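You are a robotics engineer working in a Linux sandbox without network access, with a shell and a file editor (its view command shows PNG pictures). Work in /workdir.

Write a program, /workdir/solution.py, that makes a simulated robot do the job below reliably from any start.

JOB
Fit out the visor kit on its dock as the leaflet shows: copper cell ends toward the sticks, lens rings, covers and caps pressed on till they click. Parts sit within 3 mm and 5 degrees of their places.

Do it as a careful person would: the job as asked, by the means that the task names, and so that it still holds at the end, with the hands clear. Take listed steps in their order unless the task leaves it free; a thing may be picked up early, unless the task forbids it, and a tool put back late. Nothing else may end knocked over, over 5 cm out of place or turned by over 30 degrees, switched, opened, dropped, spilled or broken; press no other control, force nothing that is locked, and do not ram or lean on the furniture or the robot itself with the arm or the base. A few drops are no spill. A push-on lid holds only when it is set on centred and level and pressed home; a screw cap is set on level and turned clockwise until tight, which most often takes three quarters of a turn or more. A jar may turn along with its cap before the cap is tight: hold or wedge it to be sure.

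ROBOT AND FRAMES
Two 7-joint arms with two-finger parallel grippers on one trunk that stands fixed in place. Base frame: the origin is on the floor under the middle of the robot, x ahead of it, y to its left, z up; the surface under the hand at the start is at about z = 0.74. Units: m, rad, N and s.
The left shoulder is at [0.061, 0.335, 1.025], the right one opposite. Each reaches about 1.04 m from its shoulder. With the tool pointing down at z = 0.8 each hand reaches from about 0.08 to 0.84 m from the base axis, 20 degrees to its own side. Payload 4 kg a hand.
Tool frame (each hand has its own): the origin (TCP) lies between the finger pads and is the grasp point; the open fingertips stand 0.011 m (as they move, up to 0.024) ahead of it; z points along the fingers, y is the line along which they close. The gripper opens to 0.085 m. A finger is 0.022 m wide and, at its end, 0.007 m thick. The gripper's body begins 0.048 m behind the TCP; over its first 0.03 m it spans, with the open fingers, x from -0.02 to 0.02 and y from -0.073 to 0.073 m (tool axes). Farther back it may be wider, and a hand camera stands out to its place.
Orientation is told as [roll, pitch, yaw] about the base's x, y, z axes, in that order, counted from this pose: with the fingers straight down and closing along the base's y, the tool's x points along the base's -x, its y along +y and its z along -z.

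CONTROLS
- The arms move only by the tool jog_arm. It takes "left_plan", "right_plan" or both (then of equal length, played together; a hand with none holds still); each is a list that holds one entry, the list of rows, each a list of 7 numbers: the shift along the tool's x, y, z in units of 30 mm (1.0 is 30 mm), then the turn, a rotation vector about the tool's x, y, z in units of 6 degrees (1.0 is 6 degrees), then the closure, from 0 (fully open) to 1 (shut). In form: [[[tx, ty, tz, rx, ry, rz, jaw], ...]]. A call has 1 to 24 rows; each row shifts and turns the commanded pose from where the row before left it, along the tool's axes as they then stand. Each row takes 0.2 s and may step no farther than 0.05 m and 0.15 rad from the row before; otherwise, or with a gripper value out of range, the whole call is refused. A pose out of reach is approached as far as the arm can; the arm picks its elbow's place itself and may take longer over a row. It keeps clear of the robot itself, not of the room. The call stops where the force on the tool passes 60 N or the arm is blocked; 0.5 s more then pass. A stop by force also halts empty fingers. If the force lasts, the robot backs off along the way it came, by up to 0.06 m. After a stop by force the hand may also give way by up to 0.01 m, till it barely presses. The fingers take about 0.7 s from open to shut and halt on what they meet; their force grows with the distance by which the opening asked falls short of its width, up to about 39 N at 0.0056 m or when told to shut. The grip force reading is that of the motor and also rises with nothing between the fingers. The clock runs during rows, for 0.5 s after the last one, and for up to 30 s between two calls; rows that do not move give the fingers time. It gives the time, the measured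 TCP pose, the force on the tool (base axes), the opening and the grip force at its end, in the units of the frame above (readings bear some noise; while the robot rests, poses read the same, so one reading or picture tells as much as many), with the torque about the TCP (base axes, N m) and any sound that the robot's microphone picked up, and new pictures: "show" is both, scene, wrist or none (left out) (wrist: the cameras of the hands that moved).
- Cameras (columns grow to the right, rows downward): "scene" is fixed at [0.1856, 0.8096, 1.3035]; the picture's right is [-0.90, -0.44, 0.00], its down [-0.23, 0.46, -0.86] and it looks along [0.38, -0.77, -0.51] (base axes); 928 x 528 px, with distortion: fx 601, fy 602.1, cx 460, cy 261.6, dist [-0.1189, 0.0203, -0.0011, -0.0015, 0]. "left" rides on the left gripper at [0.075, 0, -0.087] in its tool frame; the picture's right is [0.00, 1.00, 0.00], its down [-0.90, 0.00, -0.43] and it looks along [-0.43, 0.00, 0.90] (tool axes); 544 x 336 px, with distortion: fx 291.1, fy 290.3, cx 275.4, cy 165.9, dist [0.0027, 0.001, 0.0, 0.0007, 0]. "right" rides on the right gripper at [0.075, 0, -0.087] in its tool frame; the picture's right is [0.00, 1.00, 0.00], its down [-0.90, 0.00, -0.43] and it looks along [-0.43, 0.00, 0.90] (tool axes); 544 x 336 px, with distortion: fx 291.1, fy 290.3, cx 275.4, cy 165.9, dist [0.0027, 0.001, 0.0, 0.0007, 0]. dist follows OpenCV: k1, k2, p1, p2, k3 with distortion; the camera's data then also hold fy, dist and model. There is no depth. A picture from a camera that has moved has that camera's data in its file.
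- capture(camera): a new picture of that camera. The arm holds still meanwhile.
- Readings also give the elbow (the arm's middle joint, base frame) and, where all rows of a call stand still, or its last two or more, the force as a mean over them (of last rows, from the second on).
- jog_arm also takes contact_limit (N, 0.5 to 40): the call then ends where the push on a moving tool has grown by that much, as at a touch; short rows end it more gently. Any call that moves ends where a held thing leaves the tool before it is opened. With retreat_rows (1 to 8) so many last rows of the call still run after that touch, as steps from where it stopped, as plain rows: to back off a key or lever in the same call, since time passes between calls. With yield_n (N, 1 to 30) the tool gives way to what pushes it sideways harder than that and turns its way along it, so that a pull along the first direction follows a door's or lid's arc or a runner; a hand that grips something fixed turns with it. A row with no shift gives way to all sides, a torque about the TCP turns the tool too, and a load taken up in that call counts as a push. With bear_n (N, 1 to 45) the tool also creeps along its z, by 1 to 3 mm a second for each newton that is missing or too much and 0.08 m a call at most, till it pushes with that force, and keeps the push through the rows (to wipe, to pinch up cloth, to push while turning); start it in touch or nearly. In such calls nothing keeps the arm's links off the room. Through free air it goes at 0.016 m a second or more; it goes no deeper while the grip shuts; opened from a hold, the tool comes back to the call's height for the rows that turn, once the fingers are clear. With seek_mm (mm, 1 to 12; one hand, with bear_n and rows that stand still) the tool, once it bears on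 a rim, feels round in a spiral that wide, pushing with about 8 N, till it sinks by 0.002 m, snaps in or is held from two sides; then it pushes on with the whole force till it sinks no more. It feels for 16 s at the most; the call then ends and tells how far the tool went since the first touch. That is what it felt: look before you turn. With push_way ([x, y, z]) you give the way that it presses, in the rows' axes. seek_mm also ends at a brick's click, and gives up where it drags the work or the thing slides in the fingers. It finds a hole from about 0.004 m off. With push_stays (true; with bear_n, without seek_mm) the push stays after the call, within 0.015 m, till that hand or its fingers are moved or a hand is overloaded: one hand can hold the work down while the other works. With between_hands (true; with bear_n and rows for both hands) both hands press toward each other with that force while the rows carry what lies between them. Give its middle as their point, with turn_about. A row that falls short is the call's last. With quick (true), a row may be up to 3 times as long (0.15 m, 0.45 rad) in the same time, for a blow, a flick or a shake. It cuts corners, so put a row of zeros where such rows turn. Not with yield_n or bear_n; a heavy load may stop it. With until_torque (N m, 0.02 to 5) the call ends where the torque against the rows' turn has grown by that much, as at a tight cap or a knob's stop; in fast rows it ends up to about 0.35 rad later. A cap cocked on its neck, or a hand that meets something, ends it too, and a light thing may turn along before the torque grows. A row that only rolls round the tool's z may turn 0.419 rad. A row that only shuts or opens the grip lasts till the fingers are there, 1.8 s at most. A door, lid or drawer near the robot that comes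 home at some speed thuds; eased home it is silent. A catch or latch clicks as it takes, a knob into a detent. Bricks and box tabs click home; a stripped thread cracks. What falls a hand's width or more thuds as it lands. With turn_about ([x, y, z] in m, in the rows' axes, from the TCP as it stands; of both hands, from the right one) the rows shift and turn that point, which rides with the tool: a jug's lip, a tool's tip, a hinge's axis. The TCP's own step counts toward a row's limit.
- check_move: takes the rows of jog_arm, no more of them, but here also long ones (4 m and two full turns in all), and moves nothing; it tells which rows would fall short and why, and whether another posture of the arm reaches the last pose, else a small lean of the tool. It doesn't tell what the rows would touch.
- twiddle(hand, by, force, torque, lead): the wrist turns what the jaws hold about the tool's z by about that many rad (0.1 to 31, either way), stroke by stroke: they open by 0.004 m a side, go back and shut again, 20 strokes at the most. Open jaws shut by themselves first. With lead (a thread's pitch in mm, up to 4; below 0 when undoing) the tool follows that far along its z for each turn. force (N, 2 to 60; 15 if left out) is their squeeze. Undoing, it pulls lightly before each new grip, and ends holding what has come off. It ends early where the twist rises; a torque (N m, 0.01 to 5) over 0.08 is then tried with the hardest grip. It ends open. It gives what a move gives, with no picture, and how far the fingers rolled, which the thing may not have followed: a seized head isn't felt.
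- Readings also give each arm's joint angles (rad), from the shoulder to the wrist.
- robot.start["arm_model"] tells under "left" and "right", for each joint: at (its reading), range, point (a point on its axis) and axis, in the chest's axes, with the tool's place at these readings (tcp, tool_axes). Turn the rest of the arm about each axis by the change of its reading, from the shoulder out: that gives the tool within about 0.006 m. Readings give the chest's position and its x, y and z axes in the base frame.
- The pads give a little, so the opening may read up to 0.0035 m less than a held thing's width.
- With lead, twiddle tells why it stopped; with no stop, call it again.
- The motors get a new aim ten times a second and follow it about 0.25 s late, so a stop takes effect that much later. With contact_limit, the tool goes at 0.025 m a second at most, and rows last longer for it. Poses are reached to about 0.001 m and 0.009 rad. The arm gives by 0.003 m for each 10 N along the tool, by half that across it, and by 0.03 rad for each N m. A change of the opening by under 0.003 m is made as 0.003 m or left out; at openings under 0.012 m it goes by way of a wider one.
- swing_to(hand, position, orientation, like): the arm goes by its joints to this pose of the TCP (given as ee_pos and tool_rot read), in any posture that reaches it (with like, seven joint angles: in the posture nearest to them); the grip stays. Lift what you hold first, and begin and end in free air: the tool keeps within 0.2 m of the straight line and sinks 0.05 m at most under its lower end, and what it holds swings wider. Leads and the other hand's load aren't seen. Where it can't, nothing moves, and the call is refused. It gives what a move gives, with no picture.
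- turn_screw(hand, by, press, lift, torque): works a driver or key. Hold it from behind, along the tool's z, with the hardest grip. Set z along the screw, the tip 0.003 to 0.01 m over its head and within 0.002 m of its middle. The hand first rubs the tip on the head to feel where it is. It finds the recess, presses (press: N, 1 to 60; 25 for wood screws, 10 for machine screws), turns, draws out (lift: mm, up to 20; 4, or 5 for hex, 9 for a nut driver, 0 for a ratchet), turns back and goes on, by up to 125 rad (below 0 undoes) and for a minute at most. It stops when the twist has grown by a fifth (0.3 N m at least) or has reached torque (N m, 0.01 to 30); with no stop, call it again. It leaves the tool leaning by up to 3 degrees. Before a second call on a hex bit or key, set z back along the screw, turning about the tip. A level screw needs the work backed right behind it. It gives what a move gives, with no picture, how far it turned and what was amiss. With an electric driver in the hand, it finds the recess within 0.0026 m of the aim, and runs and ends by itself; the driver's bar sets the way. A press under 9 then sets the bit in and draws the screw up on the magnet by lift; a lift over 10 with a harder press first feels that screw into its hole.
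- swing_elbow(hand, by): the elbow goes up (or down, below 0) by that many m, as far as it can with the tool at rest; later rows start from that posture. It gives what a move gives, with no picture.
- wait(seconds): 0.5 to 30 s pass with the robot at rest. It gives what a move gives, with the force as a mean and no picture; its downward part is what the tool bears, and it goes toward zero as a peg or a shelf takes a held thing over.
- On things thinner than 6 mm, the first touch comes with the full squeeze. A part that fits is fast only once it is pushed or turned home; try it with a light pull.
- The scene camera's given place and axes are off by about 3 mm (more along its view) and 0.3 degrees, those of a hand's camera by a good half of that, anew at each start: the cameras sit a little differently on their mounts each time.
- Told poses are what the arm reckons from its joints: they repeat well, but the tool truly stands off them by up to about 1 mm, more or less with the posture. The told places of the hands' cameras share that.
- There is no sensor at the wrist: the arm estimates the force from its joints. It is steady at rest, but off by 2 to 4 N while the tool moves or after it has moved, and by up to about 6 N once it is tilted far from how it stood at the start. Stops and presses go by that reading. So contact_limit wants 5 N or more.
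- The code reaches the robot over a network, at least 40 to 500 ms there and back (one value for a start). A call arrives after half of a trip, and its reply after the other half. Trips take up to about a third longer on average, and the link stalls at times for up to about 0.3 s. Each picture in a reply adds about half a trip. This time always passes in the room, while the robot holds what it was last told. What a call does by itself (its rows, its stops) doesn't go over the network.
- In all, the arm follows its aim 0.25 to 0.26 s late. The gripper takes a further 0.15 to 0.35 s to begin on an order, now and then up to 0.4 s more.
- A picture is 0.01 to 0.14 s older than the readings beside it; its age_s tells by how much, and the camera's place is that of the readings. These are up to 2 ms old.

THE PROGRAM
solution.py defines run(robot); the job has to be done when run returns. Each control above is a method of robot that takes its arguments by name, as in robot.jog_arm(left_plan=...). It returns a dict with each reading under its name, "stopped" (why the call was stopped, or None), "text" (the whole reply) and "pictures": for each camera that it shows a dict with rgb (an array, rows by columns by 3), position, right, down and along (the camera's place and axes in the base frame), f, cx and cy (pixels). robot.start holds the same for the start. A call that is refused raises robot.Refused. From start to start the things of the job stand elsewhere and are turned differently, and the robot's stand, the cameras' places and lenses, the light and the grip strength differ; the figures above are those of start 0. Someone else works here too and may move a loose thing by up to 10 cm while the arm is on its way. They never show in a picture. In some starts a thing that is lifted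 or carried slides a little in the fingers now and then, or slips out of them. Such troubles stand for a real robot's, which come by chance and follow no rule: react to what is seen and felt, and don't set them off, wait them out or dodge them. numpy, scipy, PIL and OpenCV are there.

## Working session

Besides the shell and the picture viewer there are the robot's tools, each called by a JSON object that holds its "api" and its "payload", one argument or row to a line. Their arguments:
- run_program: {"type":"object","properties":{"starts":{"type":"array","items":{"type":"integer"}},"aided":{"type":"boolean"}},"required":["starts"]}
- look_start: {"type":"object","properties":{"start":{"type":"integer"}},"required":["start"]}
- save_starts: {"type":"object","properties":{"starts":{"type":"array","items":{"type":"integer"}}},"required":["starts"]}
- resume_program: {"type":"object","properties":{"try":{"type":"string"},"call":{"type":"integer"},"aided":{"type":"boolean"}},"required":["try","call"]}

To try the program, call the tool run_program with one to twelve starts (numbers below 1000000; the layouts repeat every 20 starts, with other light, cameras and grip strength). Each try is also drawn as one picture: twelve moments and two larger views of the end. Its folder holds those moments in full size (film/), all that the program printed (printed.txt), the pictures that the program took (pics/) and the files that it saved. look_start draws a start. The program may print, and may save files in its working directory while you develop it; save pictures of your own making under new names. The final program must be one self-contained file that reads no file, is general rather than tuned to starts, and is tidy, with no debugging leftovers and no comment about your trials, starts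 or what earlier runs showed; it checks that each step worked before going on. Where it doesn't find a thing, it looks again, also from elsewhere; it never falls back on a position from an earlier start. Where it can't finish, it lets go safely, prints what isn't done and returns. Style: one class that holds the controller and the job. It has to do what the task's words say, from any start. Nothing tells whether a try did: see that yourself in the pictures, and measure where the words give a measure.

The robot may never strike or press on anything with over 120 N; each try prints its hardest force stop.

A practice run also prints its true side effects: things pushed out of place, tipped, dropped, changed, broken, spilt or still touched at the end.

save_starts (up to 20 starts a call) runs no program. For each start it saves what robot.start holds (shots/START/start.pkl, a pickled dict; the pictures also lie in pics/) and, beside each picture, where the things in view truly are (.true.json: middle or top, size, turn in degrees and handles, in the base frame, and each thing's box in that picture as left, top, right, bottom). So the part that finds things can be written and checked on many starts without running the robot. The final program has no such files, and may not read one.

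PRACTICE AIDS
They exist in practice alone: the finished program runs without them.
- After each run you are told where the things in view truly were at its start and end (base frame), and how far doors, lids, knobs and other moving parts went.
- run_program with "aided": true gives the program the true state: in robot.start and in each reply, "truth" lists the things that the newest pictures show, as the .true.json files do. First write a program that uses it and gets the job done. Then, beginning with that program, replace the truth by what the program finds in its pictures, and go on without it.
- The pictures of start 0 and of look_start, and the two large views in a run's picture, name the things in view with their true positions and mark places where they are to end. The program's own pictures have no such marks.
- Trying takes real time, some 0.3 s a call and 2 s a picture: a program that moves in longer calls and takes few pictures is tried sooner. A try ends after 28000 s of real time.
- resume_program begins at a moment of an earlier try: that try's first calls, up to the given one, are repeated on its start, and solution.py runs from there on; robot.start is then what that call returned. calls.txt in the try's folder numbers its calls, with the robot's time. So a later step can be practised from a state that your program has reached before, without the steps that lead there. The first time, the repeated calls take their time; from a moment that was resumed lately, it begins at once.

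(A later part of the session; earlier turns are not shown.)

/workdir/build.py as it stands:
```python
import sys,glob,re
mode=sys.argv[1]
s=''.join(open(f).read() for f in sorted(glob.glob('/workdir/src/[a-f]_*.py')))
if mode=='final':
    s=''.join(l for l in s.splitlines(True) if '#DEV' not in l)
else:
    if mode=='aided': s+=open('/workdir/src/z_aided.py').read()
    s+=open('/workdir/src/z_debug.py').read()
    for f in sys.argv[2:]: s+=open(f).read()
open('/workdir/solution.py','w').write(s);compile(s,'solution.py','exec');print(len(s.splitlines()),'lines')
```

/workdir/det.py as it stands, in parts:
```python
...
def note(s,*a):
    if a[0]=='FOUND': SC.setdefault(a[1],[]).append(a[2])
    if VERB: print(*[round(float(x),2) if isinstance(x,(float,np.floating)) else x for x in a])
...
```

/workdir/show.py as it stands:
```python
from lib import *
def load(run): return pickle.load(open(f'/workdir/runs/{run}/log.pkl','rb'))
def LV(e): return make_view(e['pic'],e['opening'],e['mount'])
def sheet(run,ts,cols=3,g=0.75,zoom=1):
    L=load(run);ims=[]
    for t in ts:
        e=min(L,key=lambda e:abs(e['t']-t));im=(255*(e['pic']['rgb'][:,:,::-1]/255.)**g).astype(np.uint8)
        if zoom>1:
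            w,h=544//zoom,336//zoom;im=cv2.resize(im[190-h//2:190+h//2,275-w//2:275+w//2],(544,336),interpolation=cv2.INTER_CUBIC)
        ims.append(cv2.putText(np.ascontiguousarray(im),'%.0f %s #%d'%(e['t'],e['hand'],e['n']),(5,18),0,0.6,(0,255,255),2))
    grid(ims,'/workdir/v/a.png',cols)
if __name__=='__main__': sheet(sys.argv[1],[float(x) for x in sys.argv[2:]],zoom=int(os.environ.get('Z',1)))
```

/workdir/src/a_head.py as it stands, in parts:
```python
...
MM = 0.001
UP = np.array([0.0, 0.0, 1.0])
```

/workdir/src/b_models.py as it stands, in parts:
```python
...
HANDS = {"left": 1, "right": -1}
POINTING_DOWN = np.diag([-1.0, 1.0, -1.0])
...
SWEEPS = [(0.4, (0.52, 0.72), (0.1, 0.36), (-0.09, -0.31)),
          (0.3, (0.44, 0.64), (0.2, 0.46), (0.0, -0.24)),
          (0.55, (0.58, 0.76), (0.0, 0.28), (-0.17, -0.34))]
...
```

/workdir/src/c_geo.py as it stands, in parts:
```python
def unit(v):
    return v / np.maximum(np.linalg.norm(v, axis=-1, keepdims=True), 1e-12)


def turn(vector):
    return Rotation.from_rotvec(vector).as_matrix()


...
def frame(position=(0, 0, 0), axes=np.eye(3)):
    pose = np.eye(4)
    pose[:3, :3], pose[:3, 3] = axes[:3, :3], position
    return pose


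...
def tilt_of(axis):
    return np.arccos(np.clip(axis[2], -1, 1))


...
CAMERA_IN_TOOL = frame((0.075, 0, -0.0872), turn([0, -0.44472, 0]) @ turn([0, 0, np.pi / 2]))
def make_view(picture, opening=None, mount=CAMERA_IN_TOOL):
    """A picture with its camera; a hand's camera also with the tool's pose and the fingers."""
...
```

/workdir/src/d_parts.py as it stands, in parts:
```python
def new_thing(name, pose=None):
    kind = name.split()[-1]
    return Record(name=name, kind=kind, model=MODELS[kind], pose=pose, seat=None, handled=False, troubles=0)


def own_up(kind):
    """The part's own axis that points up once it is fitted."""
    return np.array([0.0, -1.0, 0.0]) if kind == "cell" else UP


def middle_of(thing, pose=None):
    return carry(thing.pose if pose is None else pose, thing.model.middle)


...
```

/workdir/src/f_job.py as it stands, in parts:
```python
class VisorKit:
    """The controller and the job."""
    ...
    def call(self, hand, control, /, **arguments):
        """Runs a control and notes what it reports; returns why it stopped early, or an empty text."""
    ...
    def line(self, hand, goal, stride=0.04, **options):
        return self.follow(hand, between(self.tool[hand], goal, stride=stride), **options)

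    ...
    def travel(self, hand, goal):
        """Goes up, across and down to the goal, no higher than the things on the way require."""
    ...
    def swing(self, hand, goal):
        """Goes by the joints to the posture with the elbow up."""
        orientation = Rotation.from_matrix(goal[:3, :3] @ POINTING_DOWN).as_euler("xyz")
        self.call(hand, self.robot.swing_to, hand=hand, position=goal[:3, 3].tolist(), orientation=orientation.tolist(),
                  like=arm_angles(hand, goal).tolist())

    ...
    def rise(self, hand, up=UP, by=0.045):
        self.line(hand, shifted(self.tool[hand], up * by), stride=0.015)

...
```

```bash
cd /workdir && cat > hb.py <<'EOF'
"""carry sequences with truth: list real slides"""
from lib import *
W={'visor':'trial visor','pad':'face pad','wand':'control wand','cell':'battery cell','cover':'cell cover','cap':'stick cap','red ring':'red lens ring','blue ring':'blue lens ring','pack':'power pack'}
def carries(pref):
    for d in sorted(g for p in pref.split(',') for g in glob.glob(f'/workdir/runs/{p}*')):
        if not os.path.exists(d+'/log.pkl'): continue
        L=pickle.load(open(d+'/log.pkl','rb'));seq=[]
        for e in L+[dict(hold=None)]:
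            if seq and (not e.get('hold') or e['hold'][0]!=seq[0]['hold'][0]): yield d.split('/')[-1],seq;seq=[]
            if e.get('hold') and e.get('truth'): seq.append(e)
def true_hold(e):
    v=make_view(e['pic'],e['opening'],e['mount']);p=new_thing(e['hold'][0]);w=v.tool@e['hold'][1];m=middle_of(p,w)
    T=sorted([u for u in e['truth'] if u['name']==W[p.name]],key=lambda u:np.linalg.norm(u['centre']-m))
    return v,p,(T[0] if T else None)
if __name__=='__main__':
    import collections;S=collections.defaultdict(list)
    for run,seq in carries('011,012,013,014,015,016,017'):
        nom=seq[0]['hold'][1];out=[]
        for e in seq:
            v,p,u=true_hold(e)
            if not u: continue
            w=v.tool@nom;d=(u['centre']-middle_of(p,w))@v.tool[:3,:3]/MM
            t=np.degrees(tilt_of(w[:3,:3]@own_up(p.kind)));out.append((round(e['t']),d.round(1),round(t),u['tilt']))
        if not out: continue
        S[p.kind].append(np.r_[out[0][1],out[0][3]-out[0][2]])
        if any(np.linalg.norm(o[1])>2.6 or abs(o[2]-o[3])>3 for o in out): print(run,p.name,*['%d %s %d>%d |'%o for o in out[:4]])
    for k,v in S.items(): print(k,len(v),np.median(v,0),1.48*np.median(np.abs(v-np.median(v,0)),0))
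EOF
python3 hb.py | cut -c1-200; grep -n "^# 2[6-9] " -A1 runs/017_start28/texts.txt | cut -c1-240 
```

```text
012_start12 visor 67 [-2.5  0.8 -0. ] 3>3 | 68 [-2.1  0.8 -0.4] 3>3 | 70 [-2.4  0.8  0. ] 3>3 |
012_start14 cover 438 [ 1.2  0.3 -2.1] 2>7 | 440 [ 1.2  0.3 -1.9] 2>7 | 442 [ 0.8  0.2 -1.3] 2>7 |
012_start14 cover 506 [ 2.3 -0.1 -1.5] 2>5 | 507 [ 2.4 -0.7 -1.7] 2>5 | 509 [ 2.2 -0.4 -1.6] 2>5 |
012_start15 cell 359 [ 1.5 -0.5  0.7] 5>111 | 360 [ 1.4 -0.6  0.8] 4>112 | 361 [1.5 0.3 0.7] 5>112 |
012_start15 cover 415 [ 2.   0.5 -2.1] 4>2 | 416 [ 2.4  0.3 -2.2] 3>3 | 417 [ 2.3  1.1 -2.5] 4>3 |
012_start15 cover 469 [-0.2 -0.6 -1.4] 3>7 | 471 [-0.5 -0.1 -1.6] 3>7 | 472 [-0.5 -0.  -1.2] 2>5 |
012_start17 pad 240 [-0.7 -0.   7.5] 0>1 | 242 [-0.4  0.2  7.2] 0>1 | 244 [-0.4 -0.1  6.9] 1>1 |
012_start17 cell 377 [-2.1 -0.9 -2.5] 0>6 |
012_start17 cover 510 [-0.7 -0.2 -2.2] 1>3 | 512 [-0.6 -0.5 -2.9] 1>3 | 514 [-0.6 -0.7 -2.9] 1>3 |
012_start2 cell 395 [ 2.4 -0.3  2.3] 1>2 | 397 [ 1.9 -0.4  2.6] 1>2 | 398 [2.2 0.2 2.2] 1>2 |
012_start2 cover 457 [2.4 0.1 0.5] 1>9 | 458 [2.5 0.8 0.2] 1>9 | 460 [ 2.  -0.3  0.4] 2>9 |
012_start7 cover 502 [ 0.2 -0.2 -2.2] 0>4 | 505 [ 0.7 -0.6 -2.5] 1>3 | 507 [ 0.6 -0.7 -1.9] 1>3 |
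012_start9 pad 248 [0.9 0.9 7.4] 2>10 | 250 [1.5 0.5 7.9] 3>10 | 252 [0.8 1.1 6.9] 3>10 |
012_start9 cover 525 [ 0.8  1.4 -2.2] 1>4 | 527 [ 1.   1.3 -2. ] 1>5 | 529 [ 0.9  1.  -1.6] 2>4 |
012_start9 cap 670 [ 1.5  0.3 -1.8] 3>2 | 672 [ 1.8 -0.3 -2. ] 2>2 | 674 [ 2.  -0.3 -1.4] 2>2 |
012_start9 pack 716 [ 2.4  0.5 -1.8] 2>2 | 719 [ 2.4  0.5 -2. ] 3>3 | 721 [ 2.6  0.5 -2. ] 3>3 |
013_start14 cover 442 [ 1.4  0.  -0.8] 2>7 | 448 [ 2.  -0.2 -1.3] 2>7 | 451 [ 1.9  0.2 -2.8] 3>5 | 454 [ 2.   0.5 -2.3] 3>5 |
014_start14 cover 442 [ 1.6 -0.  -0.7] 2>7 | 445 [ 2.4  0.1 -1.5] 3>7 |
015_start14 cover 442 [ 1.6 -0.1 -0.7] 2>7 | 445 [ 2.4  0.1 -1.5] 3>7 |
016_start9 pad 256 [1.1 0.6 5. ] 2>6 | 260 [ 0.  -0.1  2.3] 3>2 |
017_start23 cover 583 [1.1 1.2 0.6] 1>1 | 585 [1.6 0.8 1.4] 0>0 | 587 [2.2 1.3 0.9] 1>1 | 618 [ 2.   1.5 -3.8] 15>3 |
017_start23 cap 809 [-0.9 -0.2  3.7] 0>34 | 810 [-0.6 -0.8  3.5] 0>34 |
017_start23 cap 880 [-3.5  0.7  2.7] 0>43 | 882 [-2.8  0.6  2.5] 0>43 | 884 [-3.9  0.5  1.8] 30>13 |
017_start25 cell 319 [ 1.7 -0.7  0.4] 0>23 | 320 [ 1.7 -0.4  0.5] 1>23 | 322 [ 2.5 -0.6  0. ] 2>23 |
017_start25 cap 534 [ -0.4  -0.5 -11. ] 0>6 | 535 [ -0.3  -0.7 -11.6] 0>6 | 537 [ -0.1  -0.2 -11.6] 15>21 | 566 [ -0.2  -0.4 -11.4] 7>11 |
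017_start30 cell 391 [-0.7  0.  -0.4] 0>45 | 393 [-1.1 -0.7 -0.1] 1>45 | 394 [-0.8 -0.8 -0.1] 1>44 |
017_start32 cell 364 [-2.7 -0.5 -0.7] 2>3 | 365 [-2.5 -1.1  0.1] 2>3 | 367 [-2.6 -0.4 -0.6] 3>3 |
017_start32 cell 429 [ 0.4 -0.2 -5.1] 2>2 | 430 [ 0.9  0.4 -5.2] 2>2 | 432 [ 1.4  0.1 -5.4] 3>2 | 460 [ 0.6  0.1 -5. ] 3>1 |
017_start32 cell 705 [-0.5  0.7 -1.3] 2>11 | 706 [-0.2  0.3 -0.4] 2>10 | 708 [-0.7  1.  -1.1] 2>10 |
017_start34 pad 315 [ 0.2 -0.6  3.4] 2>2 | 317 [-0.1 -0.6  2.8] 2>2 | 320 [-0.  -0.4  3. ] 3>3 |
017_start34 cover 1250 [-0.3  0.6  5.8] 3>15 | 1252 [-0.7  0.3  6.3] 3>15 |
017_start34 cover 1341 [-2.1 -0.5  5.6] 2>2 | 1344 [-2.7 -0.4  5.6] 2>2 |
017_start34 cover 1495 [-1.1 -0.1  3.6] 3>13 | 1497 [-1.1 -0.2  3.6] 3>13 |
017_start36 red ring 236 [-1.9 -0.  -0.2] 0>1 | 237 [-2.3  0.1  0.5] 0>0 | 239 [-2.8  0.6  0.4] 0>0 |
017_start38 red ring 168 [ 2.7 -0.3 -1.9] 0>0 | 169 [ 2.3 -0.1 -2. ] 0>0 | 170 [ 2.2 -0.5 -1.5] 1>1 |
017_start38 pad 223 [1.  1.1 6. ] 0>1 | 225 [0.  0.5 6.3] 0>0 | 227 [0.5 0.7 5.9] 1>1 |
017_start38 cell 330 [-0.4 -1.1 -2.2] 1>1 | 331 [ 0.2 -0.8 -2.5] 1>1 | 333 [-0.3 -1.1 -2.3] 1>1 |
visor 16 [-0.5 -0.1  0.4  0. ] [1.11 0.67 0.59 0.  ]
ring 32 [-0.2   0.   -0.05  0.  ] [0.89 0.44 1.33 0.  ]
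pad 17 [-0.3  0.2  0.3  0. ] [0.59 0.89 1.04 0.  ]
wand 32 [-0.45 -0.1  -0.3   0.  ] [1.11 0.59 0.67 0.  ]
cell 32 [-0.35 -0.15 -0.4   0.5 ] [0.74 0.81 1.11 0.74]
cover 38 [ 0.   0.  -0.4  0. ] [1.41 0.59 1.04 1.48]
cap 32 [-0.2  -0.2  -0.55  0.  ] [0.89 0.52 0.96 0.  ]
pack 16 [-0.1   0.2  -0.05  0.  ] [0.59 0.59 0.89 0.  ]
51:# 26 capture {'camera': 'left'} [] 
52-taken
53:# 27 jog_arm {'left_plan': 1} [('l', [0.7213, 0.1219, 0.914], [0.5, -1.1, 0.3], 0.0543)] 
54-t: 67.9
55:# 28 jog_arm {'left_plan': 2} [('l', [0.7203, 0.1226, 0.8596], [0.0, -0.7, 1.3], 0.0543)] 
56-t: 68.9
57:# 29 jog_arm {'left_plan': 8, 'contact_limit': 8} [('l', [0.722, 0.1198, 0.8255], [-2.6, -1.8, 8.2], 0.0549)] 
58-t: 71.1
```

```bash
cd /workdir && grep -v "refine\|cand\|peak\|FOUND\|ELBOW" runs/017_start23/notes.txt | awk '$1>785 && $1<900' | cut -c1-150;  grep -v "refine\|cand\|peak\|ELBOW" runs/017_start25/notes.txt | awk '$1>505 && $1<590' | cut -c1-150; O=1 Z=2 python3 ms.py 017_23:797 017_23:809 017_23:880 017_25:520 017_25:534 017_25:537
```

```text
786 host wand [0.62 0.08 0.45] [ 0.21  0.05 -0.09] 0.97
786 seated cap [ 0.07 -0.21 -0.07] 1.81 1.0 True
786 plan cap left 1.42 0.014 True 7.34 29.82
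795 relocated cap 0.64 [-0.88  1.16  0.02] [ 0.19 -0.53  0.83]
804 gripped 0.0168 [1.2, -1.7, 0.8] [ 0.28  0.13 -0.04]
810 hold [ 2.58 -0.    0.  ] [-0.02  0.27 -0.04] 0.49 SLID [ 1.04 -0.06  1.83] [  0.  -20.9   0. ] 0.95
810 hold [ 0.05 -0.07 -0.05] [ 0.01 -0.1   0.04] 0.97 or [ 0.09 -0.06 -0.07] [ 0.02 -0.73  0.06] 0.97
810 host wand [-0.88 -0.56  0.55] [-0.01  0.03  0.15] 0.8
810 TROUBLE the cap sits too far askew in the fingers
818     down [-0.62 -0.12  2.44] [0.9, -1.5, 1.3] 0.0168 stopped in row 8 (left hand): the force on the tool changed  {'stopped in row 8 (left hand)':
852 plan cap left 1.6 0.014 True 40.54 0.18
862 relocated cap 0.53 [-2.05 -0.74  0.29] [-0.06  0.68  0.73]
876 gripped 0.0168 [0.7, 1.2, 3.6] [0.43 0.1  0.28]
882 hold [-0.53  0.01 -0.01] [-0.  0. -0.] 0.3 SLID [ 0.09  0.01 -0.44] [ -0.03 -16.27  -0.02] 0.63
882 hold [ 0.01 -0.   -0.  ] [-0.    0.01 -0.  ] 0.45 SLID [-3.25  0.2   3.17] [  0.05 -13.91   0.08] 0.92
882 host wand [ 0.25 -0.45 -0.33] [ 0.03  0.18 -0.11] 0.97
884 hold [ 0.33 -0.11 -0.09] [0.01 0.05 0.  ] 0.93 or [ 1.2  -0.12 -1.54] [ 0.07 -0.07  0.04] 1.0
884 host wand [ 0.01 -0.21  0.09] [ 0.03 -0.03  0.18] 0.91
888     touch [ 0.25 -0.02  8.12] [1.4, -0.4, 3.5] 0.0189 stopped in row 6 (left hand): the force on the tool changed  {'stopped in row 6 (left hand)'
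890     press1 [-0.25 -1.42  1.92] [-1.7, -0.5, 7.5] 0.0189  {}
893     press22 [ 0.85 -1.22  0.42] [-4.2, 1.8, 21.5] 0.0189  {}
896     press32 [ 0.35 -0.32 -1.58] [-8.6, 3.8, 32.1] 0.0183  {'heard': 'snap'}
899     eased [-0.15 -0.32 -1.08] [0.8, -3.3, 0.1] 0.0183  {}
506     touch [ 0.29 -0.03  1.1 ] [-1.3, 1.5, 5.8] 0.0277  {}
508     press1 [ 0.39  0.47 -0.2 ] [-1.3, 2.2, 11.6] 0.0277  {'heard': 'snap'}
511     eased [-0.51  0.27  0.3 ] [0.0, 2.4, -0.3] 0.0277  {}
518 host wand [-0.19  0.19  0.2 ] [-0.04  0.17  0.04] 0.85
518 seated cover [ 0.12  0.62 -0.33] 8.23 0.59 True
518 plan cap left 0.22 0.014 True 0.0033 0.0698
522 relocated cap 0.92 [-0.31  0.39  0.02] [-0. -0.  1.]
530 gripped 0.0165 [0.3, -0.3, 0.2] [-0.56 -1.11 -0.09]
535 hold [0.56 0.   0.02] [-0.    0.02 -0.  ] 0.31 SLID [-4.65 -0.07 -4.73] [ 0.05 -7.78  0.01] 0.77
535 hold [ 0.25 -0.04 -0.07] [0.01 0.03 0.  ] 0.63 SLID [ 3.2  -0.04 -4.12] [ 0.03 -7.9   0.02] 0.91
535 host wand [-0.07 -0.22 -0.17] [ 0.24  0.3  -0.09] 0.91
537 hold [-0.7   0.04 -0.04] [-0.   -0.01 -0.  ] 0.58 SLID [ 0.18  0.06 -0.74] [-0.02  8.89 -0.  ] 0.89
537 host wand [ 0.03 -0.   -0.01] [ 0.23  0.   -0.05] 0.88
540     touch [0.66 0.19 6.77] [0.0, -0.2, 1.8] 0.0179 stopped in row 6 (left hand): the force on the tool changed  {'stopped in row 6 (left hand)': "
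543     press1 [1.46 0.39 6.57] [-0.6, 0.5, 11.5] 0.0179  {}
560     seek [0.96 3.89 4.57] [-1.7, -0.6, -0.3] 0.0179 stopped in row 9 (left hand): it sank and bears again, or is {'the left tool went since the fi
563     eased [0.66 3.99 4.17] [-1.6, -1.0, 2.4] 0.0179  {}
567 hold [-0.02  0.02 -0.3 ] [-0.    0.07 -0.  ] 1.0 or [ 0.78  0.01 -1.34] [0.   1.04 0.  ] 1.0
567 hold [ 0.13  0.01 -0.22] [-0.    0.06 -0.  ] 0.94 or [ 0.8   0.   -1.03] [0.   0.28 0.  ] 0.97
567 host wand [0.28 0.94 0.3 ] [-0.02  0.13  0.02] 0.81
568 hold [ 0.32  0.   -0.3 ] [0.   0.07 0.  ] 1.0 or [ 1.09 -0.   -1.28] [0.03 0.11 0.01] 1.0
568 host wand [ 0.   -0.03  0.02] [0.07 0.02 0.01] 0.78
572     touch [ 0.26 -0.56  7.29] [0.0, 0.3, -0.6] 0.0179 stopped in row 6 (left hand): the force on the tool changed  {'stopped in row 6 (left hand)'
574     press1 [ 0.96 -0.16  7.19] [-1.7, 1.6, 11.8] 0.0179  {}
```

View /workdir/v/a.png

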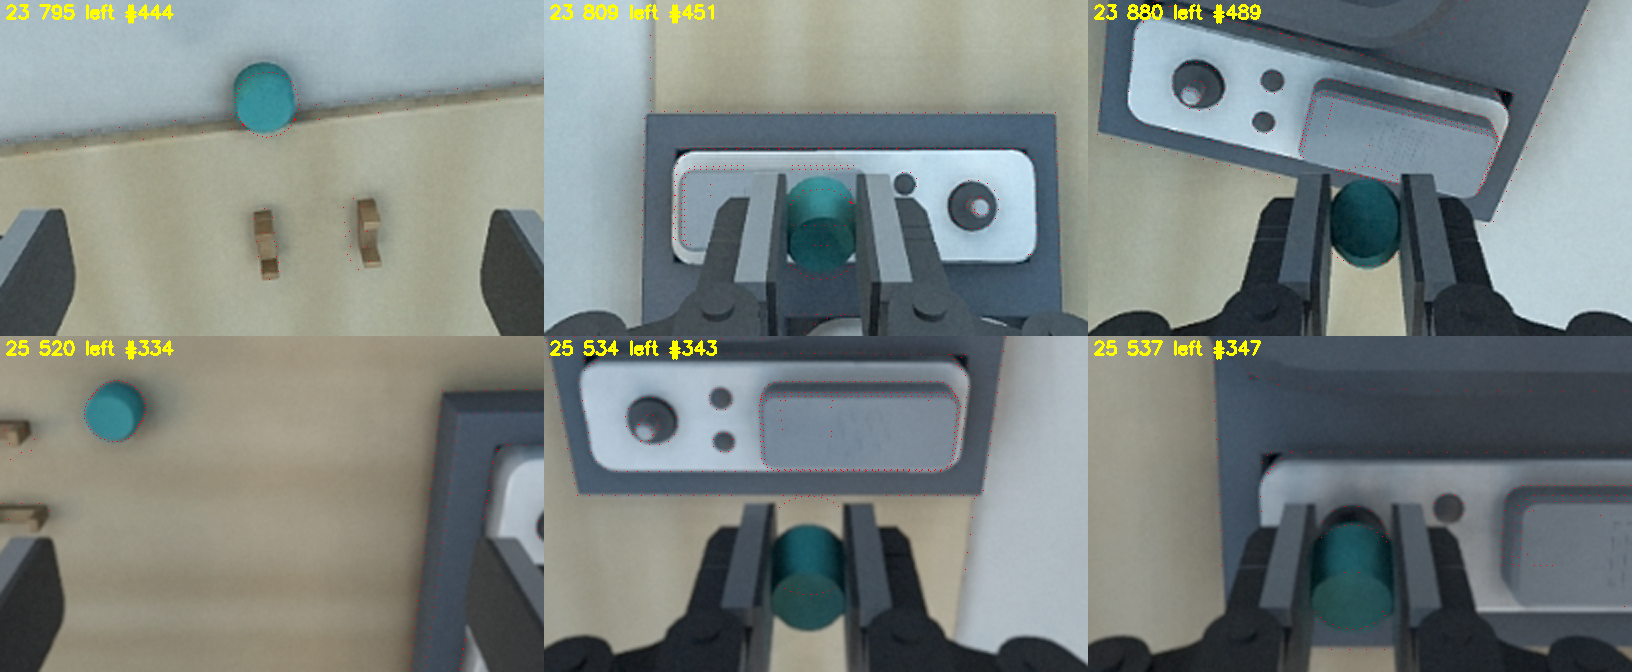

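```bash
cd /workdir && python3 - <<'EOF'
import pickle,numpy as np
for r in (32,34,25):
    L=pickle.load(open(f'runs/017_start{r}/log.pkl','rb'))
    for h in ('left','right'):
        print(r,h,' '.join('%d:%.2f'%(e['t'],e['joints'][2]) for e in [e for e in L if e['hand']==h][::7][:26]))
EOF
grep -n "upper arm" runs/017_start32/texts.txt | head -3 | cut -c1-300; grep -n "upper arm" -B2 runs/017_start32/texts.txt | head -4 | cut -c1-200; cat resume.py; cat x2.py | head -30
```

```text
32 left 19:-0.18 92:-0.67 202:-1.08 285:-0.70 365:-0.16 514:-0.43 609:-0.81 753:-0.84 817:-0.27 869:-0.90 976:-0.84
32 right 32:-0.17 138:0.19 246:-0.12 326:0.32 430:-0.59 526:-0.48 579:-0.84 634:-0.78 689:-0.80 847:-0.80 913:-0.89 942:-0.98 1042:-0.50 1088:-0.35
34 left 19:-0.13 96:-0.47 209:-0.12 264:-0.57 365:-0.34 557:0.37 682:-0.18 751:-0.32 809:0.26 875:0.09 942:0.00 997:-0.40 1048:-0.93 1121:-1.24 1173:-1.38 1249:-0.89 1322:-1.20 1430:-1.16 1473:-1.18
34 right 35:-0.16 149:-0.37 231:-0.42 340:-0.45 429:0.11 485:0.03 631:0.41 782:0.10 842:-0.29 963:-0.65 1058:-0.76 1148:-0.95 1205:-1.28 1382:-1.01
25 left 18:-0.14 79:-0.28 165:-0.75 282:-0.01 320:-0.00 480:-0.27 518:0.16 567:-0.34 654:-0.14 748:-0.18
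25 right 31:-0.17 121:0.08 209:-0.32 243:0.06 382:0.18 470:0.25 812:-0.71 871:0.15
962:the right upper arm leant on something, up to 74 N
965:stopped in row 11 (right hand): the arm was blocked (upper arm on something outside); the commanded pose is now the measured one
1032:the right upper arm leant on something, up to 97 N
960-# 475 jog_arm {'right_plan': 12} [('r', [0.4252, -0.3433, 0.9063], [0.6, -0.4, 1.8], 0.0851)] 
961-t: 825.5
962:the right upper arm leant on something, up to 74 N
963-hardest press of base, trunk or arm so far: 71 N
"""python3 resume.py RUN n  -> writes src/r_state.py: restore(kit) with the state logged at capture call n"""
import sys,pickle,numpy as np
run,n=sys.argv[1],int(sys.argv[2])
L=pickle.load(open(f'/workdir/runs/{run}/log.pkl','rb'))
e=[e for e in L if e['n']==n][0]
mounts={h:[x for x in L if x['hand']==h][-1]['mount'].tolist() for h in('left','right')}
things=[(a,b.tolist()) for a,b in e['things']]
hold=e['hold'] and (e['hand'],e['hold'][0],e['hold'][1].tolist(),e['opening'])
open('/workdir/src/r_state.py','w').write(f'''
def restore(k):
    mounts={mounts};things={things};hold={hold}
    k.mount={{h:np.array(m) for h,m in mounts.items()}}
    free=[k.board,k.dock,*k.parts]
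    for name,p in things:
        t=[t for t in free if t.name==name and t.pose is None][0];t.pose=np.array(p)
    k.furnish()
    for h in HANDS: k.jaws[h]=WIDE_OPEN
    if hold:
        part=[t for t in free if t.name==hold[1] and t.pose is None][0]
        k.hold=Record(hand=hold[0],part=part,pose=np.array(hold[2]),width=round(hold[3],3));k.jaws[hold[0]]=0
        part.pose=k.tool[hold[0]]@k.hold.pose
    for seat in k.seats:
        for part in k.parts:
            if part.name==seat.name and not part.seat and not(k.hold and part is k.hold.part) and np.linalg.norm(seat_error(part,part.pose,seat)[0])<0.007:
                part.seat,seat.part,seat.done=seat,part,True
''')
def tr(self,hand,p,names=('face pad','trial visor')):
    v=self.look(hand);self.note([(t['name'][-5:],t['centre'],t['yaw'],t['tilt'],t['foot_top_z']) for t in v.truth if t['name'] in names and np.linalg.norm(t['centre']-p[:3,3])<.12])
def exp(self):
    restore(self);hand='right';hold=self.hold;part=hold.part
    seat=[s for s in self.seats if s.name=='pad'][0]
    local=seat.poses[0]
    up=seat.host.pose[:3,2];tool=seat.host.pose@local@inverse(hold.pose)
    self.line(hand, shifted(tool, up * 0.014))
    self.line(hand, shifted(tool, -up * 0.002), stride=0.002, contact_limit=8)
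    self.report(hand, tool, "touch");tr(self,hand,tool)
    self.bear(hand,up,10,seek_mm=4);self.report(hand,tool,'seek');self.note(self.state['text'][-900:]);tr(self,hand,tool)
    self.ease_off(hand,up);self.report(hand,tool,'eased')
    self.let_go(hand,up);tr(self,hand,tool)
VisorKit.run=exp
```

```bash
cd /workdir && grep -l "leant" runs/01*/texts.txt; cat > x3.py <<'EOF'
def off(self,hand):
    side=HANDS[hand];tool=self.tool[hand];w=tool[:3,3]-0.3095*tool[:3,2]-(0.06,0.33*side,1.025)
    n=unit(np.cross(UP,w));return (np.array(self.state[hand+'_elbow'])-(0.06,0.33*side,1.025))@n*side
def rep(self,hand,tag): self.note(tag,hand,'off',off(self,hand),self.state[hand+'_elbow'],np.round(self.state[hand+'_joint angles'],2),self.tool[hand][:3,3]/MM,self.state['stopped'])
def exp(self):
    for hand in ('right','left'):
        rep(self,hand,'before')
        self.call(hand,self.robot.swing_elbow,hand=hand,by=0.3);rep(self,hand,'after');self.note(self.state['text'][:400].replace('\n',' | ')[-0:][:20],[l for l in self.state['text'].split('\n') if not l.startswith(('left','right','chest','truth'))])
        self.call(hand,self.robot.swing_elbow,hand=hand,by=0.3);rep(self,hand,'again')
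    hand='right';self.rise(hand,by=0.1)
    for k in range(2):
        lean,xs,*ys=SWEEPS[0];axes = turn([0, -lean, 0]) @ turn(UP * np.pi) @ POINTING_DOWN
        (near, far), (inner, outer) = xs, ys[hand == "right"]
        for place in ((near, inner), (far, inner), (far, outer), (near, outer)):
            self.travel(hand,frame(np.r_[place, 1.1] - axes @ CAMERA_IN_TOOL[:3, 3], axes));rep(self,hand,'sweep')
    self.call(hand,self.robot.swing_elbow,hand=hand,by=0.3);rep(self,hand,'after')
    for x,y,yaw in ((0.45,-0.4,180),(0.45,-0.4,90),(0.75,-0.4,90),(0.75,-0.4,270),(0.45,0.0,270),(0.45,-0.4,100),(0.7,0.1,250),(0.35,-0.35,90)):
        self.travel(hand,frame((x,y,0.93),turn(UP*np.radians(yaw))@POINTING_DOWN));rep(self,hand,f'go {x} {y} {yaw}')
        if abs(off(self,hand))>0.05: self.call(hand,self.robot.swing_elbow,hand=hand,by=0.3);rep(self,hand,'   after')
VisorKit.run=exp
EOF
python3 build.py debug x3.py; grep -n "^# 47[0-6] " runs/017_start32/texts.txt | cut -c1-150; sed -n 472,478p runs/017_start32/calls.txt | cut -c1-120
```

```text
runs/017_start32/texts.txt
1537 lines
950:# 470 jog_arm {'left_plan': 5} [('l', [0.6129, -0.0281, 0.8692], [1.1, 0.5, 1.1], 0.0851)] 
952:# 471 capture {'camera': 'left'} [] 
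954:# 472 jog_arm {'left_plan': 3} [('l', [0.5579, -0.0248, 0.8996], [-0.7, 1.6, 0.9], 0.0851)] 
956:# 473 capture {'camera': 'left'} [] 
958:# 474 jog_arm {'left_plan': 15} [('l', [0.381, 0.3598, 0.9797], [-0.8, 0.6, 1.5], 0.0851)] 
960:# 475 jog_arm {'right_plan': 12} [('r', [0.4252, -0.3433, 0.9063], [0.6, -0.4, 1.8], 0.0851)] 
966:# 476 jog_arm {'right_plan': 9} [('r', [0.3796, -0.3597, 0.9788], [1.7, -0.7, 1.5], 0.0851)] 
472 817.7 s jog_arm
473 817.9 s capture
474 822.0 s jog_arm
475 825.5 s jog_arm
476 828.0 s jog_arm
477 828.9 s jog_arm
478 831.5 s jog_arm
```

{"api": "resume_program", "payload": {
  "try": "017_start32",
  "call": 474
}}

```text
start 32: the program ran to its end; ended at 880 s after 23 calls; force stops 0; side effects: none; picture: runs/018_start32/film.png
truly, at the start (base frame, m): charging dock middle [0.487, -0.055, 0.759], turned 175.0 degrees; trial visor middle [0.687, 0.128, 0.777], turned -11.0 degrees; face pad middle [0.732, -0.088, 0.762], turned -90.0 degrees; power pack middle [0.785, -0.268, 0.773], turned -55.0 degrees; control wand middle [0.511, 0.153, 0.764], turned -137.0 degrees; battery cell middle [0.614, 0.37, 0.756], turned 83.0 degrees; control wand middle [0.565, -0.2, 0.764], turned -86.0 degrees; battery cell middle [0.62, -0.303, 0.761], turned 90.0 degrees; blue lens ring middle [0.688, -0.253, 0.756], turned -178.0 degrees; cell cover middle [0.482, 0.332, 0.752], turned 0.0 degrees; stick cap middle [0.717, 0.253, 0.756], turned 81.0 degrees; red lens ring middle [0.796, 0.314, 0.754], turned 100.0 degrees; cell cover middle [0.498, -0.349, 0.753], turned -4.0 degrees; stick cap middle [0.752, -0.343, 0.756], turned 117.0 degrees; visor kit board middle [0.64, 0.022, 0.75], turned -90.0 degrees
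truly, at the end (base frame, m): charging dock middle [0.487, -0.057, 0.759], turned 177.0 degrees; trial visor middle [0.484, -0.078, 0.789], turned 177.0 degrees; face pad middle [0.482, -0.078, 0.82], turned 177.0 degrees; power pack middle [0.785, -0.268, 0.773], turned -55.0 degrees; control wand middle [0.615, -0.064, 0.782], turned 177.0 degrees; battery cell middle [0.617, -0.037, 0.786], turned 177.0 degrees; control wand middle [0.356, -0.05, 0.771], turned 177.0 degrees; battery cell middle [0.357, -0.022, 0.774], turned 178.0 degrees; blue lens ring middle [0.515, -0.082, 0.818], turned 102.0 degrees; cell cover middle [0.616, -0.036, 0.793], turned -3.0 degrees; stick cap middle [0.717, 0.253, 0.756], turned 81.0 degrees; red lens ring middle [0.451, -0.079, 0.815], turned -24.0 degrees; cell cover middle [0.498, -0.349, 0.753], turned -4.0 degrees; stick cap middle [0.752, -0.343, 0.756], turned 117.0 degrees
^^^
  File "solution.py", line 837, in travel
    raise RuntimeError(f"the {hand} hand has no free way")
RuntimeError: the right hand has no free way

real 27 cpu 1
```

```bash
cd /workdir && cut -c1-220 runs/018_start32/notes.txt | head -40
```

```text
822 before right off 0.11 [0.1072, -0.443, 1.4281] [-1.09  0.31 -1.24  1.96  0.33  1.09 -0.28] [ 378.4 -359.2  977.8] None
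825 after right off 0.023 [0.1019, -0.357, 1.4429] [-0.46  0.13 -0.4   1.97  0.06  1.04  0.03] [ 378.4 -359.4  977.9] None
825 t: 824.6 | left_ee_p ['t: 824.6']
826 again right off 0.024 [0.1021, -0.358, 1.4431] [-0.46  0.13 -0.4   1.97  0.06  1.04  0.03] [ 378.4 -359.4  977.9] None
826 before left off 0.0473 [0.1061, 0.3819, 1.4399] [-0.75  0.18 -0.74  1.95  0.13  1.06 -0.05] [381.3 359.6 979.7] None
827 after left off 0.0475 [0.1061, 0.3819, 1.4399] [-0.75  0.18 -0.74  1.95  0.13  1.06 -0.05] [381.2 359.5 979.4] None
827 t: 826.6 | left_ee_p ['t: 826.6']
828 again left off 0.0475 [0.1061, 0.3819, 1.4399] [-0.75  0.18 -0.74  1.95  0.13  1.06 -0.05] [381.2 359.5 979.4] None
833 sweep right off 0.057 [0.187, -0.303, 1.425] [ 0.26  0.32 -0.53  1.8   0.58  0.84 -1.09] [484.5 -91.2 989.4] None
836 sweep right off 0.0669 [0.324, -0.278, 1.348] [ 0.22  0.7  -0.46  1.17  0.57  1.02 -0.75] [684.7 -88.1 990.7] None
839 sweep right off 0.0818 [0.2809, -0.403, 1.376] [-0.29  0.59 -0.56  1.39  0.47  0.87 -0.37] [ 685.1 -310.2  992. ] None
841 sweep right off 0.0383 [0.1031, -0.3652, 1.4419] [-0.55  0.14 -0.69  2.03  0.24  0.61 -0.29] [ 484.7 -308.7  989.5] None
844 sweep right off 0.0734 [0.199, -0.3141, 1.4219] [ 0.16  0.35 -0.66  1.79  0.66  0.87 -1.14] [485.8 -91.3 990.8] None
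846 sweep right off 0.0872 [0.3371, -0.295, 1.3391] [ 0.15  0.74 -0.6   1.16  0.69  1.07 -0.81] [684.9 -90.3 988.7] None
849 sweep right off 0.1 [0.2869, -0.4261, 1.366] [-0.37  0.63 -0.72  1.39  0.6   0.9  -0.46] [ 684.7 -309.7  990. ] None
851 sweep right off 0.0551 [0.1059, -0.3821, 1.44] [-0.74  0.18 -0.9   2.03  0.33  0.62 -0.37] [ 484.6 -309.4  989.3] None
852 after right off 0.056 [0.107, -0.383, 1.4401] [-0.74  0.18 -0.91  2.02  0.33  0.63 -0.37] [ 484.9 -309.3  989.5] None
854 go 0.45 -0.4 180 right off 0.11 [0.1883, -0.4652, 1.402] [-0.77  0.47 -0.83  1.83  0.4   1.02 -0.21] [ 450.  -400.6  929.9] None
856    after right off 0.0496 [0.1901, -0.404, 1.418] [-0.48  0.37 -0.4   1.84  0.17  0.96  0.01] [ 450.1 -400.2  930.3] None
858 go 0.45 -0.4 90 right off 0.0074 [0.1961, -0.362, 1.422] [-0.19  0.34 -0.02  1.85  0.01  0.95 -1.4 ] [ 450.1 -400.6  929.9] None
862 go 0.75 -0.4 90 right off 0.0051 [0.439, -0.3741, 1.201] [-0.1   1.14  0.02  0.31 -0.02  1.69 -1.46] [ 750.3 -401.7  929.5] None
868 go 0.75 -0.4 270 right off 0.0201 [0.437, -0.388, 1.2029] [-0.14  1.14 -0.24  0.34  0.22  1.68  1.63] [ 749.1 -399.   929.2] None
872 go 0.45 0.0 270 right off 0.0566 [0.2741, -0.223, 1.3709] [ 0.49  0.61 -0.36  1.42  0.22  1.15  0.69] [451.8   2.3 933.4] None
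873    after right off 0.0202 [0.25, -0.1969, 1.376] [ 0.63  0.58 -0.11  1.43  0.06  1.14  0.82] [452.4   2.1 933.5] None
878 go 0.45 -0.4 100 right off -0.0735 [0.2141, -0.2829, 1.414] [ 0.34  0.38  0.7   1.87 -0.29  0.99 -0.91] [ 450.4 -400.1  930.4] None
880    after right off -0.0431 [0.2058, -0.312, 1.4192] [ 0.17  0.35  0.46  1.86 -0.18  0.96 -1.02] [ 450.5 -399.9  930.3] None
Traceback (most recent call last):
  File "solution.py", line 1515, in run
    try: k.run()
         ~~~~~^^
  File "solution.py", line 1535, in exp
    self.travel(hand,frame((x,y,0.93),turn(UP*np.radians(yaw))@POINTING_DOWN));rep(self,hand,f'go {x} {y} {yaw}')
    ~~~~~~~~~~~^^^^^^^^^^^^^^^^^^^^^^^^^^^^^^^^^^^^^^^^^^^^^^^^^^^^^^^^^^^^^^^
  File "solution.py", line 837, in travel
    raise RuntimeError(f"the {hand} hand has no free way")
RuntimeError: the right hand has no free way
```

```bash
cd /workdir && cat > x3.py <<'EOF'
def off(self,hand):
    side=HANDS[hand];tool=self.tool[hand];w=tool[:3,3]-0.3095*tool[:3,2]-(0.06,0.33*side,1.025)
    n=unit(np.cross(UP,w));return (np.array(self.state[hand+'_elbow'])-(0.06,0.33*side,1.025))@n*side
def rep(self,hand,tag): self.note(tag,hand,'off',off(self,hand),self.state[hand+'_elbow'],np.round(self.state[hand+'_joint angles'],2),self.tool[hand][:3,3]/MM,self.state['stopped'])
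def exp(self):
    hand='right';rep(self,hand,'blocked');self.note(np.degrees(self.state['right_tool_rot']))
    self.call(hand,self.robot.swing_elbow,hand=hand,by=0.3);rep(self,hand,'after')
    self.rise(hand,by=0.05)
    for x,y in ((0.38,-0.36),(0.5,-0.3)):
        self.swing(hand,frame((x,y,0.96),turn(UP*np.radians(60))@POINTING_DOWN));rep(self,hand,'swung')
        for yaw in (90,120,150,180,210,240,270,300,270,240,210):
            self.line(hand,frame((x,y,0.96),turn(UP*np.radians(yaw))@POINTING_DOWN));rep(self,hand,f'go {x} {y} {yaw}')
            if off(self,hand)>0.06: self.call(hand,self.robot.swing_elbow,hand=hand,by=0.3);rep(self,hand,'   after')
VisorKit.run=exp
EOF
python3 build.py debug x3.py; python3 - <<'EOF'
import json,glob
out=[]
for s in range(20):
    T=json.load(open(glob.glob(f'/workdir/shots/{s}/pics/*scene.true.json')[0]));T=T if isinstance(T,list) else T.get('things',T)
    out+=[(s,u['centre'][:2],u['yaw']) for u in T if 'board' in u['name']]
print(out)
EOF
```

```text
1531 lines
[(0, [0.64, 0.022], -90.0), (2, [0.648, 0.039], -91.0), (3, [0.64, -0.028], -90.0), (4, [0.691, -0.01], -91.0), (5, [0.631, 0.067], -91.0), (6, [0.64, 0.022], -90.0), (7, [0.645, 0.073], -91.0), (8, [0.629, -0.016], -89.0), (9, [0.64, -0.028], -90.0), (10, [0.64, 0.022], -90.0), (11, [0.64, 0.022], -90.0), (12, [0.64, 0.022], -90.0), (13, [0.696, -0.012], -89.0), (14, [0.64, 0.022], -90.0), (15, [0.64, -0.028], -90.0), (16, [0.64, -0.078], -90.0), (17, [0.637, 0.092], -91.0), (18, [0.64, 0.122], -90.0), (19, [0.69, 0.022], -90.0)]
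```

{"api": "resume_program", "payload": {
  "try": "017_start32",
  "call": 475
}}

```text
start 32: the program ran to its end; ended at 884 s after 29 calls; force stops 0; side effects: none; picture: runs/019_start32/film.png
truly, at the start (base frame, m): charging dock middle [0.487, -0.055, 0.759], turned 175.0 degrees; trial visor middle [0.687, 0.128, 0.777], turned -11.0 degrees; face pad middle [0.732, -0.088, 0.762], turned -90.0 degrees; power pack middle [0.785, -0.268, 0.773], turned -55.0 degrees; control wand middle [0.511, 0.153, 0.764], turned -137.0 degrees; battery cell middle [0.614, 0.37, 0.756], turned 83.0 degrees; control wand middle [0.565, -0.2, 0.764], turned -86.0 degrees; battery cell middle [0.62, -0.303, 0.761], turned 90.0 degrees; blue lens ring middle [0.688, -0.253, 0.756], turned -178.0 degrees; cell cover middle [0.482, 0.332, 0.752], turned 0.0 degrees; stick cap middle [0.717, 0.253, 0.756], turned 81.0 degrees; red lens ring middle [0.796, 0.314, 0.754], turned 100.0 degrees; cell cover middle [0.498, -0.349, 0.753], turned -4.0 degrees; stick cap middle [0.752, -0.343, 0.756], turned 117.0 degrees; visor kit board middle [0.64, 0.022, 0.75], turned -90.0 degrees
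truly, at the end (base frame, m): charging dock middle [0.487, -0.057, 0.759], turned 177.0 degrees; trial visor middle [0.484, -0.078, 0.789], turned 177.0 degrees; face pad middle [0.482, -0.078, 0.82], turned 177.0 degrees; power pack middle [0.785, -0.268, 0.773], turned -55.0 degrees; control wand middle [0.615, -0.064, 0.782], turned 177.0 degrees; control wand middle [0.356, -0.05, 0.771], turned 177.0 degrees; battery cell middle [0.357, -0.022, 0.774], turned 178.0 degrees; blue lens ring middle [0.515, -0.082, 0.818], turned 102.0 degrees; cell cover middle [0.616, -0.036, 0.793], turned -3.0 degrees; stick cap middle [0.717, 0.253, 0.756], turned 81.0 degrees; red lens ring middle [0.451, -0.079, 0.815], turned -24.0 degrees; cell cover middle [0.498, -0.349, 0.753], turned -4.0 degrees; stick cap middle [0.752, -0.343, 0.756], turned 117.0 degrees; visor kit board middle [0.64, 0.022, 0.75], turned -90.0 degrees
real 28 cpu 0
```

```bash
cd /workdir && cut -c1-170 runs/019_start32/notes.txt | head -50
```

```text
826 blocked right off 0.18 [0.1692, -0.525, 1.3821] [-1.01  0.57 -1.29  2.1   0.73  0.83  0.42] [ 425.2 -343.2  906.3] stopped in row 11 (right hand): the arm was blocked
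826 [   6.3     7.1  -116.77]
828 after right off 0.0741 [0.154, -0.4138, 1.4262] [-0.68  0.31 -0.71  2.11  0.23  0.65  0.93] [ 425.3 -343.3  906.4] None
839 swung right off 0.0078 [0.1168, -0.3431, 1.4409] [-0.14  0.14 -0.05  2.01  0.01  0.99 -2.  ] [ 380.3 -359.8  959.8] None
840 go 0.38 -0.36 90 right off 0.0107 [0.116, -0.346, 1.4419] [-0.18  0.14 -0.1   2.01  0.02  0.99 -1.49] [ 379.5 -360.   960.5] None
842 go 0.38 -0.36 120 right off 0.0134 [0.117, -0.3489, 1.4411] [-0.23  0.14 -0.15  2.    0.02  0.99 -0.97] [ 379.8 -360.4  960.2] None
843 go 0.38 -0.36 150 right off 0.0165 [0.1181, -0.352, 1.441] [-0.27  0.15 -0.2   2.    0.04  1.   -0.47] [ 380.4 -360.2  959.7] None
844 go 0.38 -0.36 180 right off 0.0198 [0.1169, -0.3549, 1.441] [-0.32  0.15 -0.26  2.    0.05  0.99  0.04] [ 380.3 -359.7  959.7] None
846 go 0.38 -0.36 210 right off 0.0223 [0.116, -0.358, 1.4411] [-0.37  0.15 -0.31  2.    0.05  0.99  0.56] [ 379.7 -359.9  960.3] None
848 go 0.38 -0.36 240 right off 0.0257 [0.1149, -0.361, 1.4411] [-0.42  0.16 -0.37  2.    0.07  0.99  1.07] [ 379.6 -360.   960.3] None
849 go 0.38 -0.36 270 right off 0.0306 [0.1169, -0.366, 1.44] [-0.47  0.17 -0.43  2.    0.08  1.    1.58] [ 380.4 -360.2  959.7] None
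850 go 0.38 -0.36 300 right off 0.0347 [0.1148, -0.37, 1.44] [-0.53  0.17 -0.5   2.    0.1   0.99  2.08] [ 380.  -360.3  959.9] None
852 go 0.38 -0.36 270 right off 0.0294 [0.1171, -0.365, 1.4401] [-0.47  0.16 -0.42  2.    0.08  1.    1.58] [ 379.7 -359.9  960.2] None
853 go 0.38 -0.36 240 right off 0.0249 [0.1171, -0.3602, 1.4411] [-0.4   0.16 -0.35  2.    0.06  1.    1.06] [ 380.4 -359.3  960.1] None
855 go 0.38 -0.36 210 right off 0.0205 [0.1151, -0.356, 1.4409] [-0.35  0.15 -0.28  2.    0.05  0.99  0.58] [ 379.8 -360.8  960.1] None
864 swung right off 0.0012 [0.2212, -0.3209, 1.413] [ 0.09  0.39  0.04  1.65 -0.02  1.09 -2.13] [ 500.3 -300.3  960. ] None
865 go 0.5 -0.3 90 right off 0.0142 [0.223, -0.3323, 1.4131] [ 0.02  0.4  -0.06  1.65  0.03  1.1  -1.67] [ 500.  -299.4  960. ] None
866 go 0.5 -0.3 120 right off 0.0259 [0.224, -0.3448, 1.412] [-0.06  0.41 -0.18  1.64  0.08  1.1  -1.18] [ 500.2 -299.8  960.2] None
868 go 0.5 -0.3 150 right off 0.0444 [0.224, -0.3631, 1.4111] [-0.16  0.41 -0.32  1.65  0.15  1.09 -0.73] [ 499.3 -299.9  959.5] None
869 go 0.5 -0.3 180 right off 0.0591 [0.2301, -0.3781, 1.407] [-0.24  0.44 -0.44  1.63  0.2   1.12 -0.25] [ 501.  -300.8  959.9] None
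871 go 0.5 -0.3 210 right off 0.0738 [0.231, -0.3919, 1.4039] [-0.31  0.45 -0.56  1.64  0.26  1.12  0.21] [ 499.4 -299.5  960. ] None
872    after right off 0.0515 [0.226, -0.3701, 1.409] [-0.2   0.42 -0.39  1.65  0.18  1.1   0.29] [ 499.4 -299.9  959.9] None
874 go 0.5 -0.3 240 right off 0.0677 [0.2291, -0.3861, 1.4061] [-0.28  0.44 -0.51  1.64  0.24  1.11  0.76] [ 499.5 -300.1  959.6] None
875    after right off 0.0364 [0.2239, -0.355, 1.412] [-0.12  0.41 -0.26  1.65  0.12  1.1   0.87] [ 499.7 -299.8  959.9] None
876 go 0.5 -0.3 270 right off 0.0523 [0.2279, -0.371, 1.4078] [-0.2   0.43 -0.39  1.64  0.18  1.11  1.34] [ 500.4 -300.1  959.3] None
878 go 0.5 -0.3 300 right off 0.0685 [0.2297, -0.387, 1.4058] [-0.29  0.45 -0.51  1.64  0.24  1.12  1.81] [ 500.  -299.8  961.1] None
879    after right off 0.0344 [0.224, -0.3531, 1.4121] [-0.1   0.41 -0.24  1.64  0.11  1.1   1.93] [ 499.6 -299.6  960.6] None
881 go 0.5 -0.3 270 right off 0.0208 [0.2229, -0.3401, 1.413] [-0.03  0.4  -0.13  1.64  0.06  1.1   1.46] [ 500.  -300.2  960.9] None
882 go 0.5 -0.3 240 right off 0.0076 [0.2221, -0.3271, 1.413] [ 0.05  0.4  -0.02  1.65  0.    1.1   0.97] [ 500.4 -300.3  960.1] None
884 go 0.5 -0.3 210 right off -0.0046 [0.2201, -0.3142, 1.4139] [ 0.13  0.39  0.09  1.66 -0.04  1.09  0.5 ] [ 500.  -299.7  959.7] None
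```

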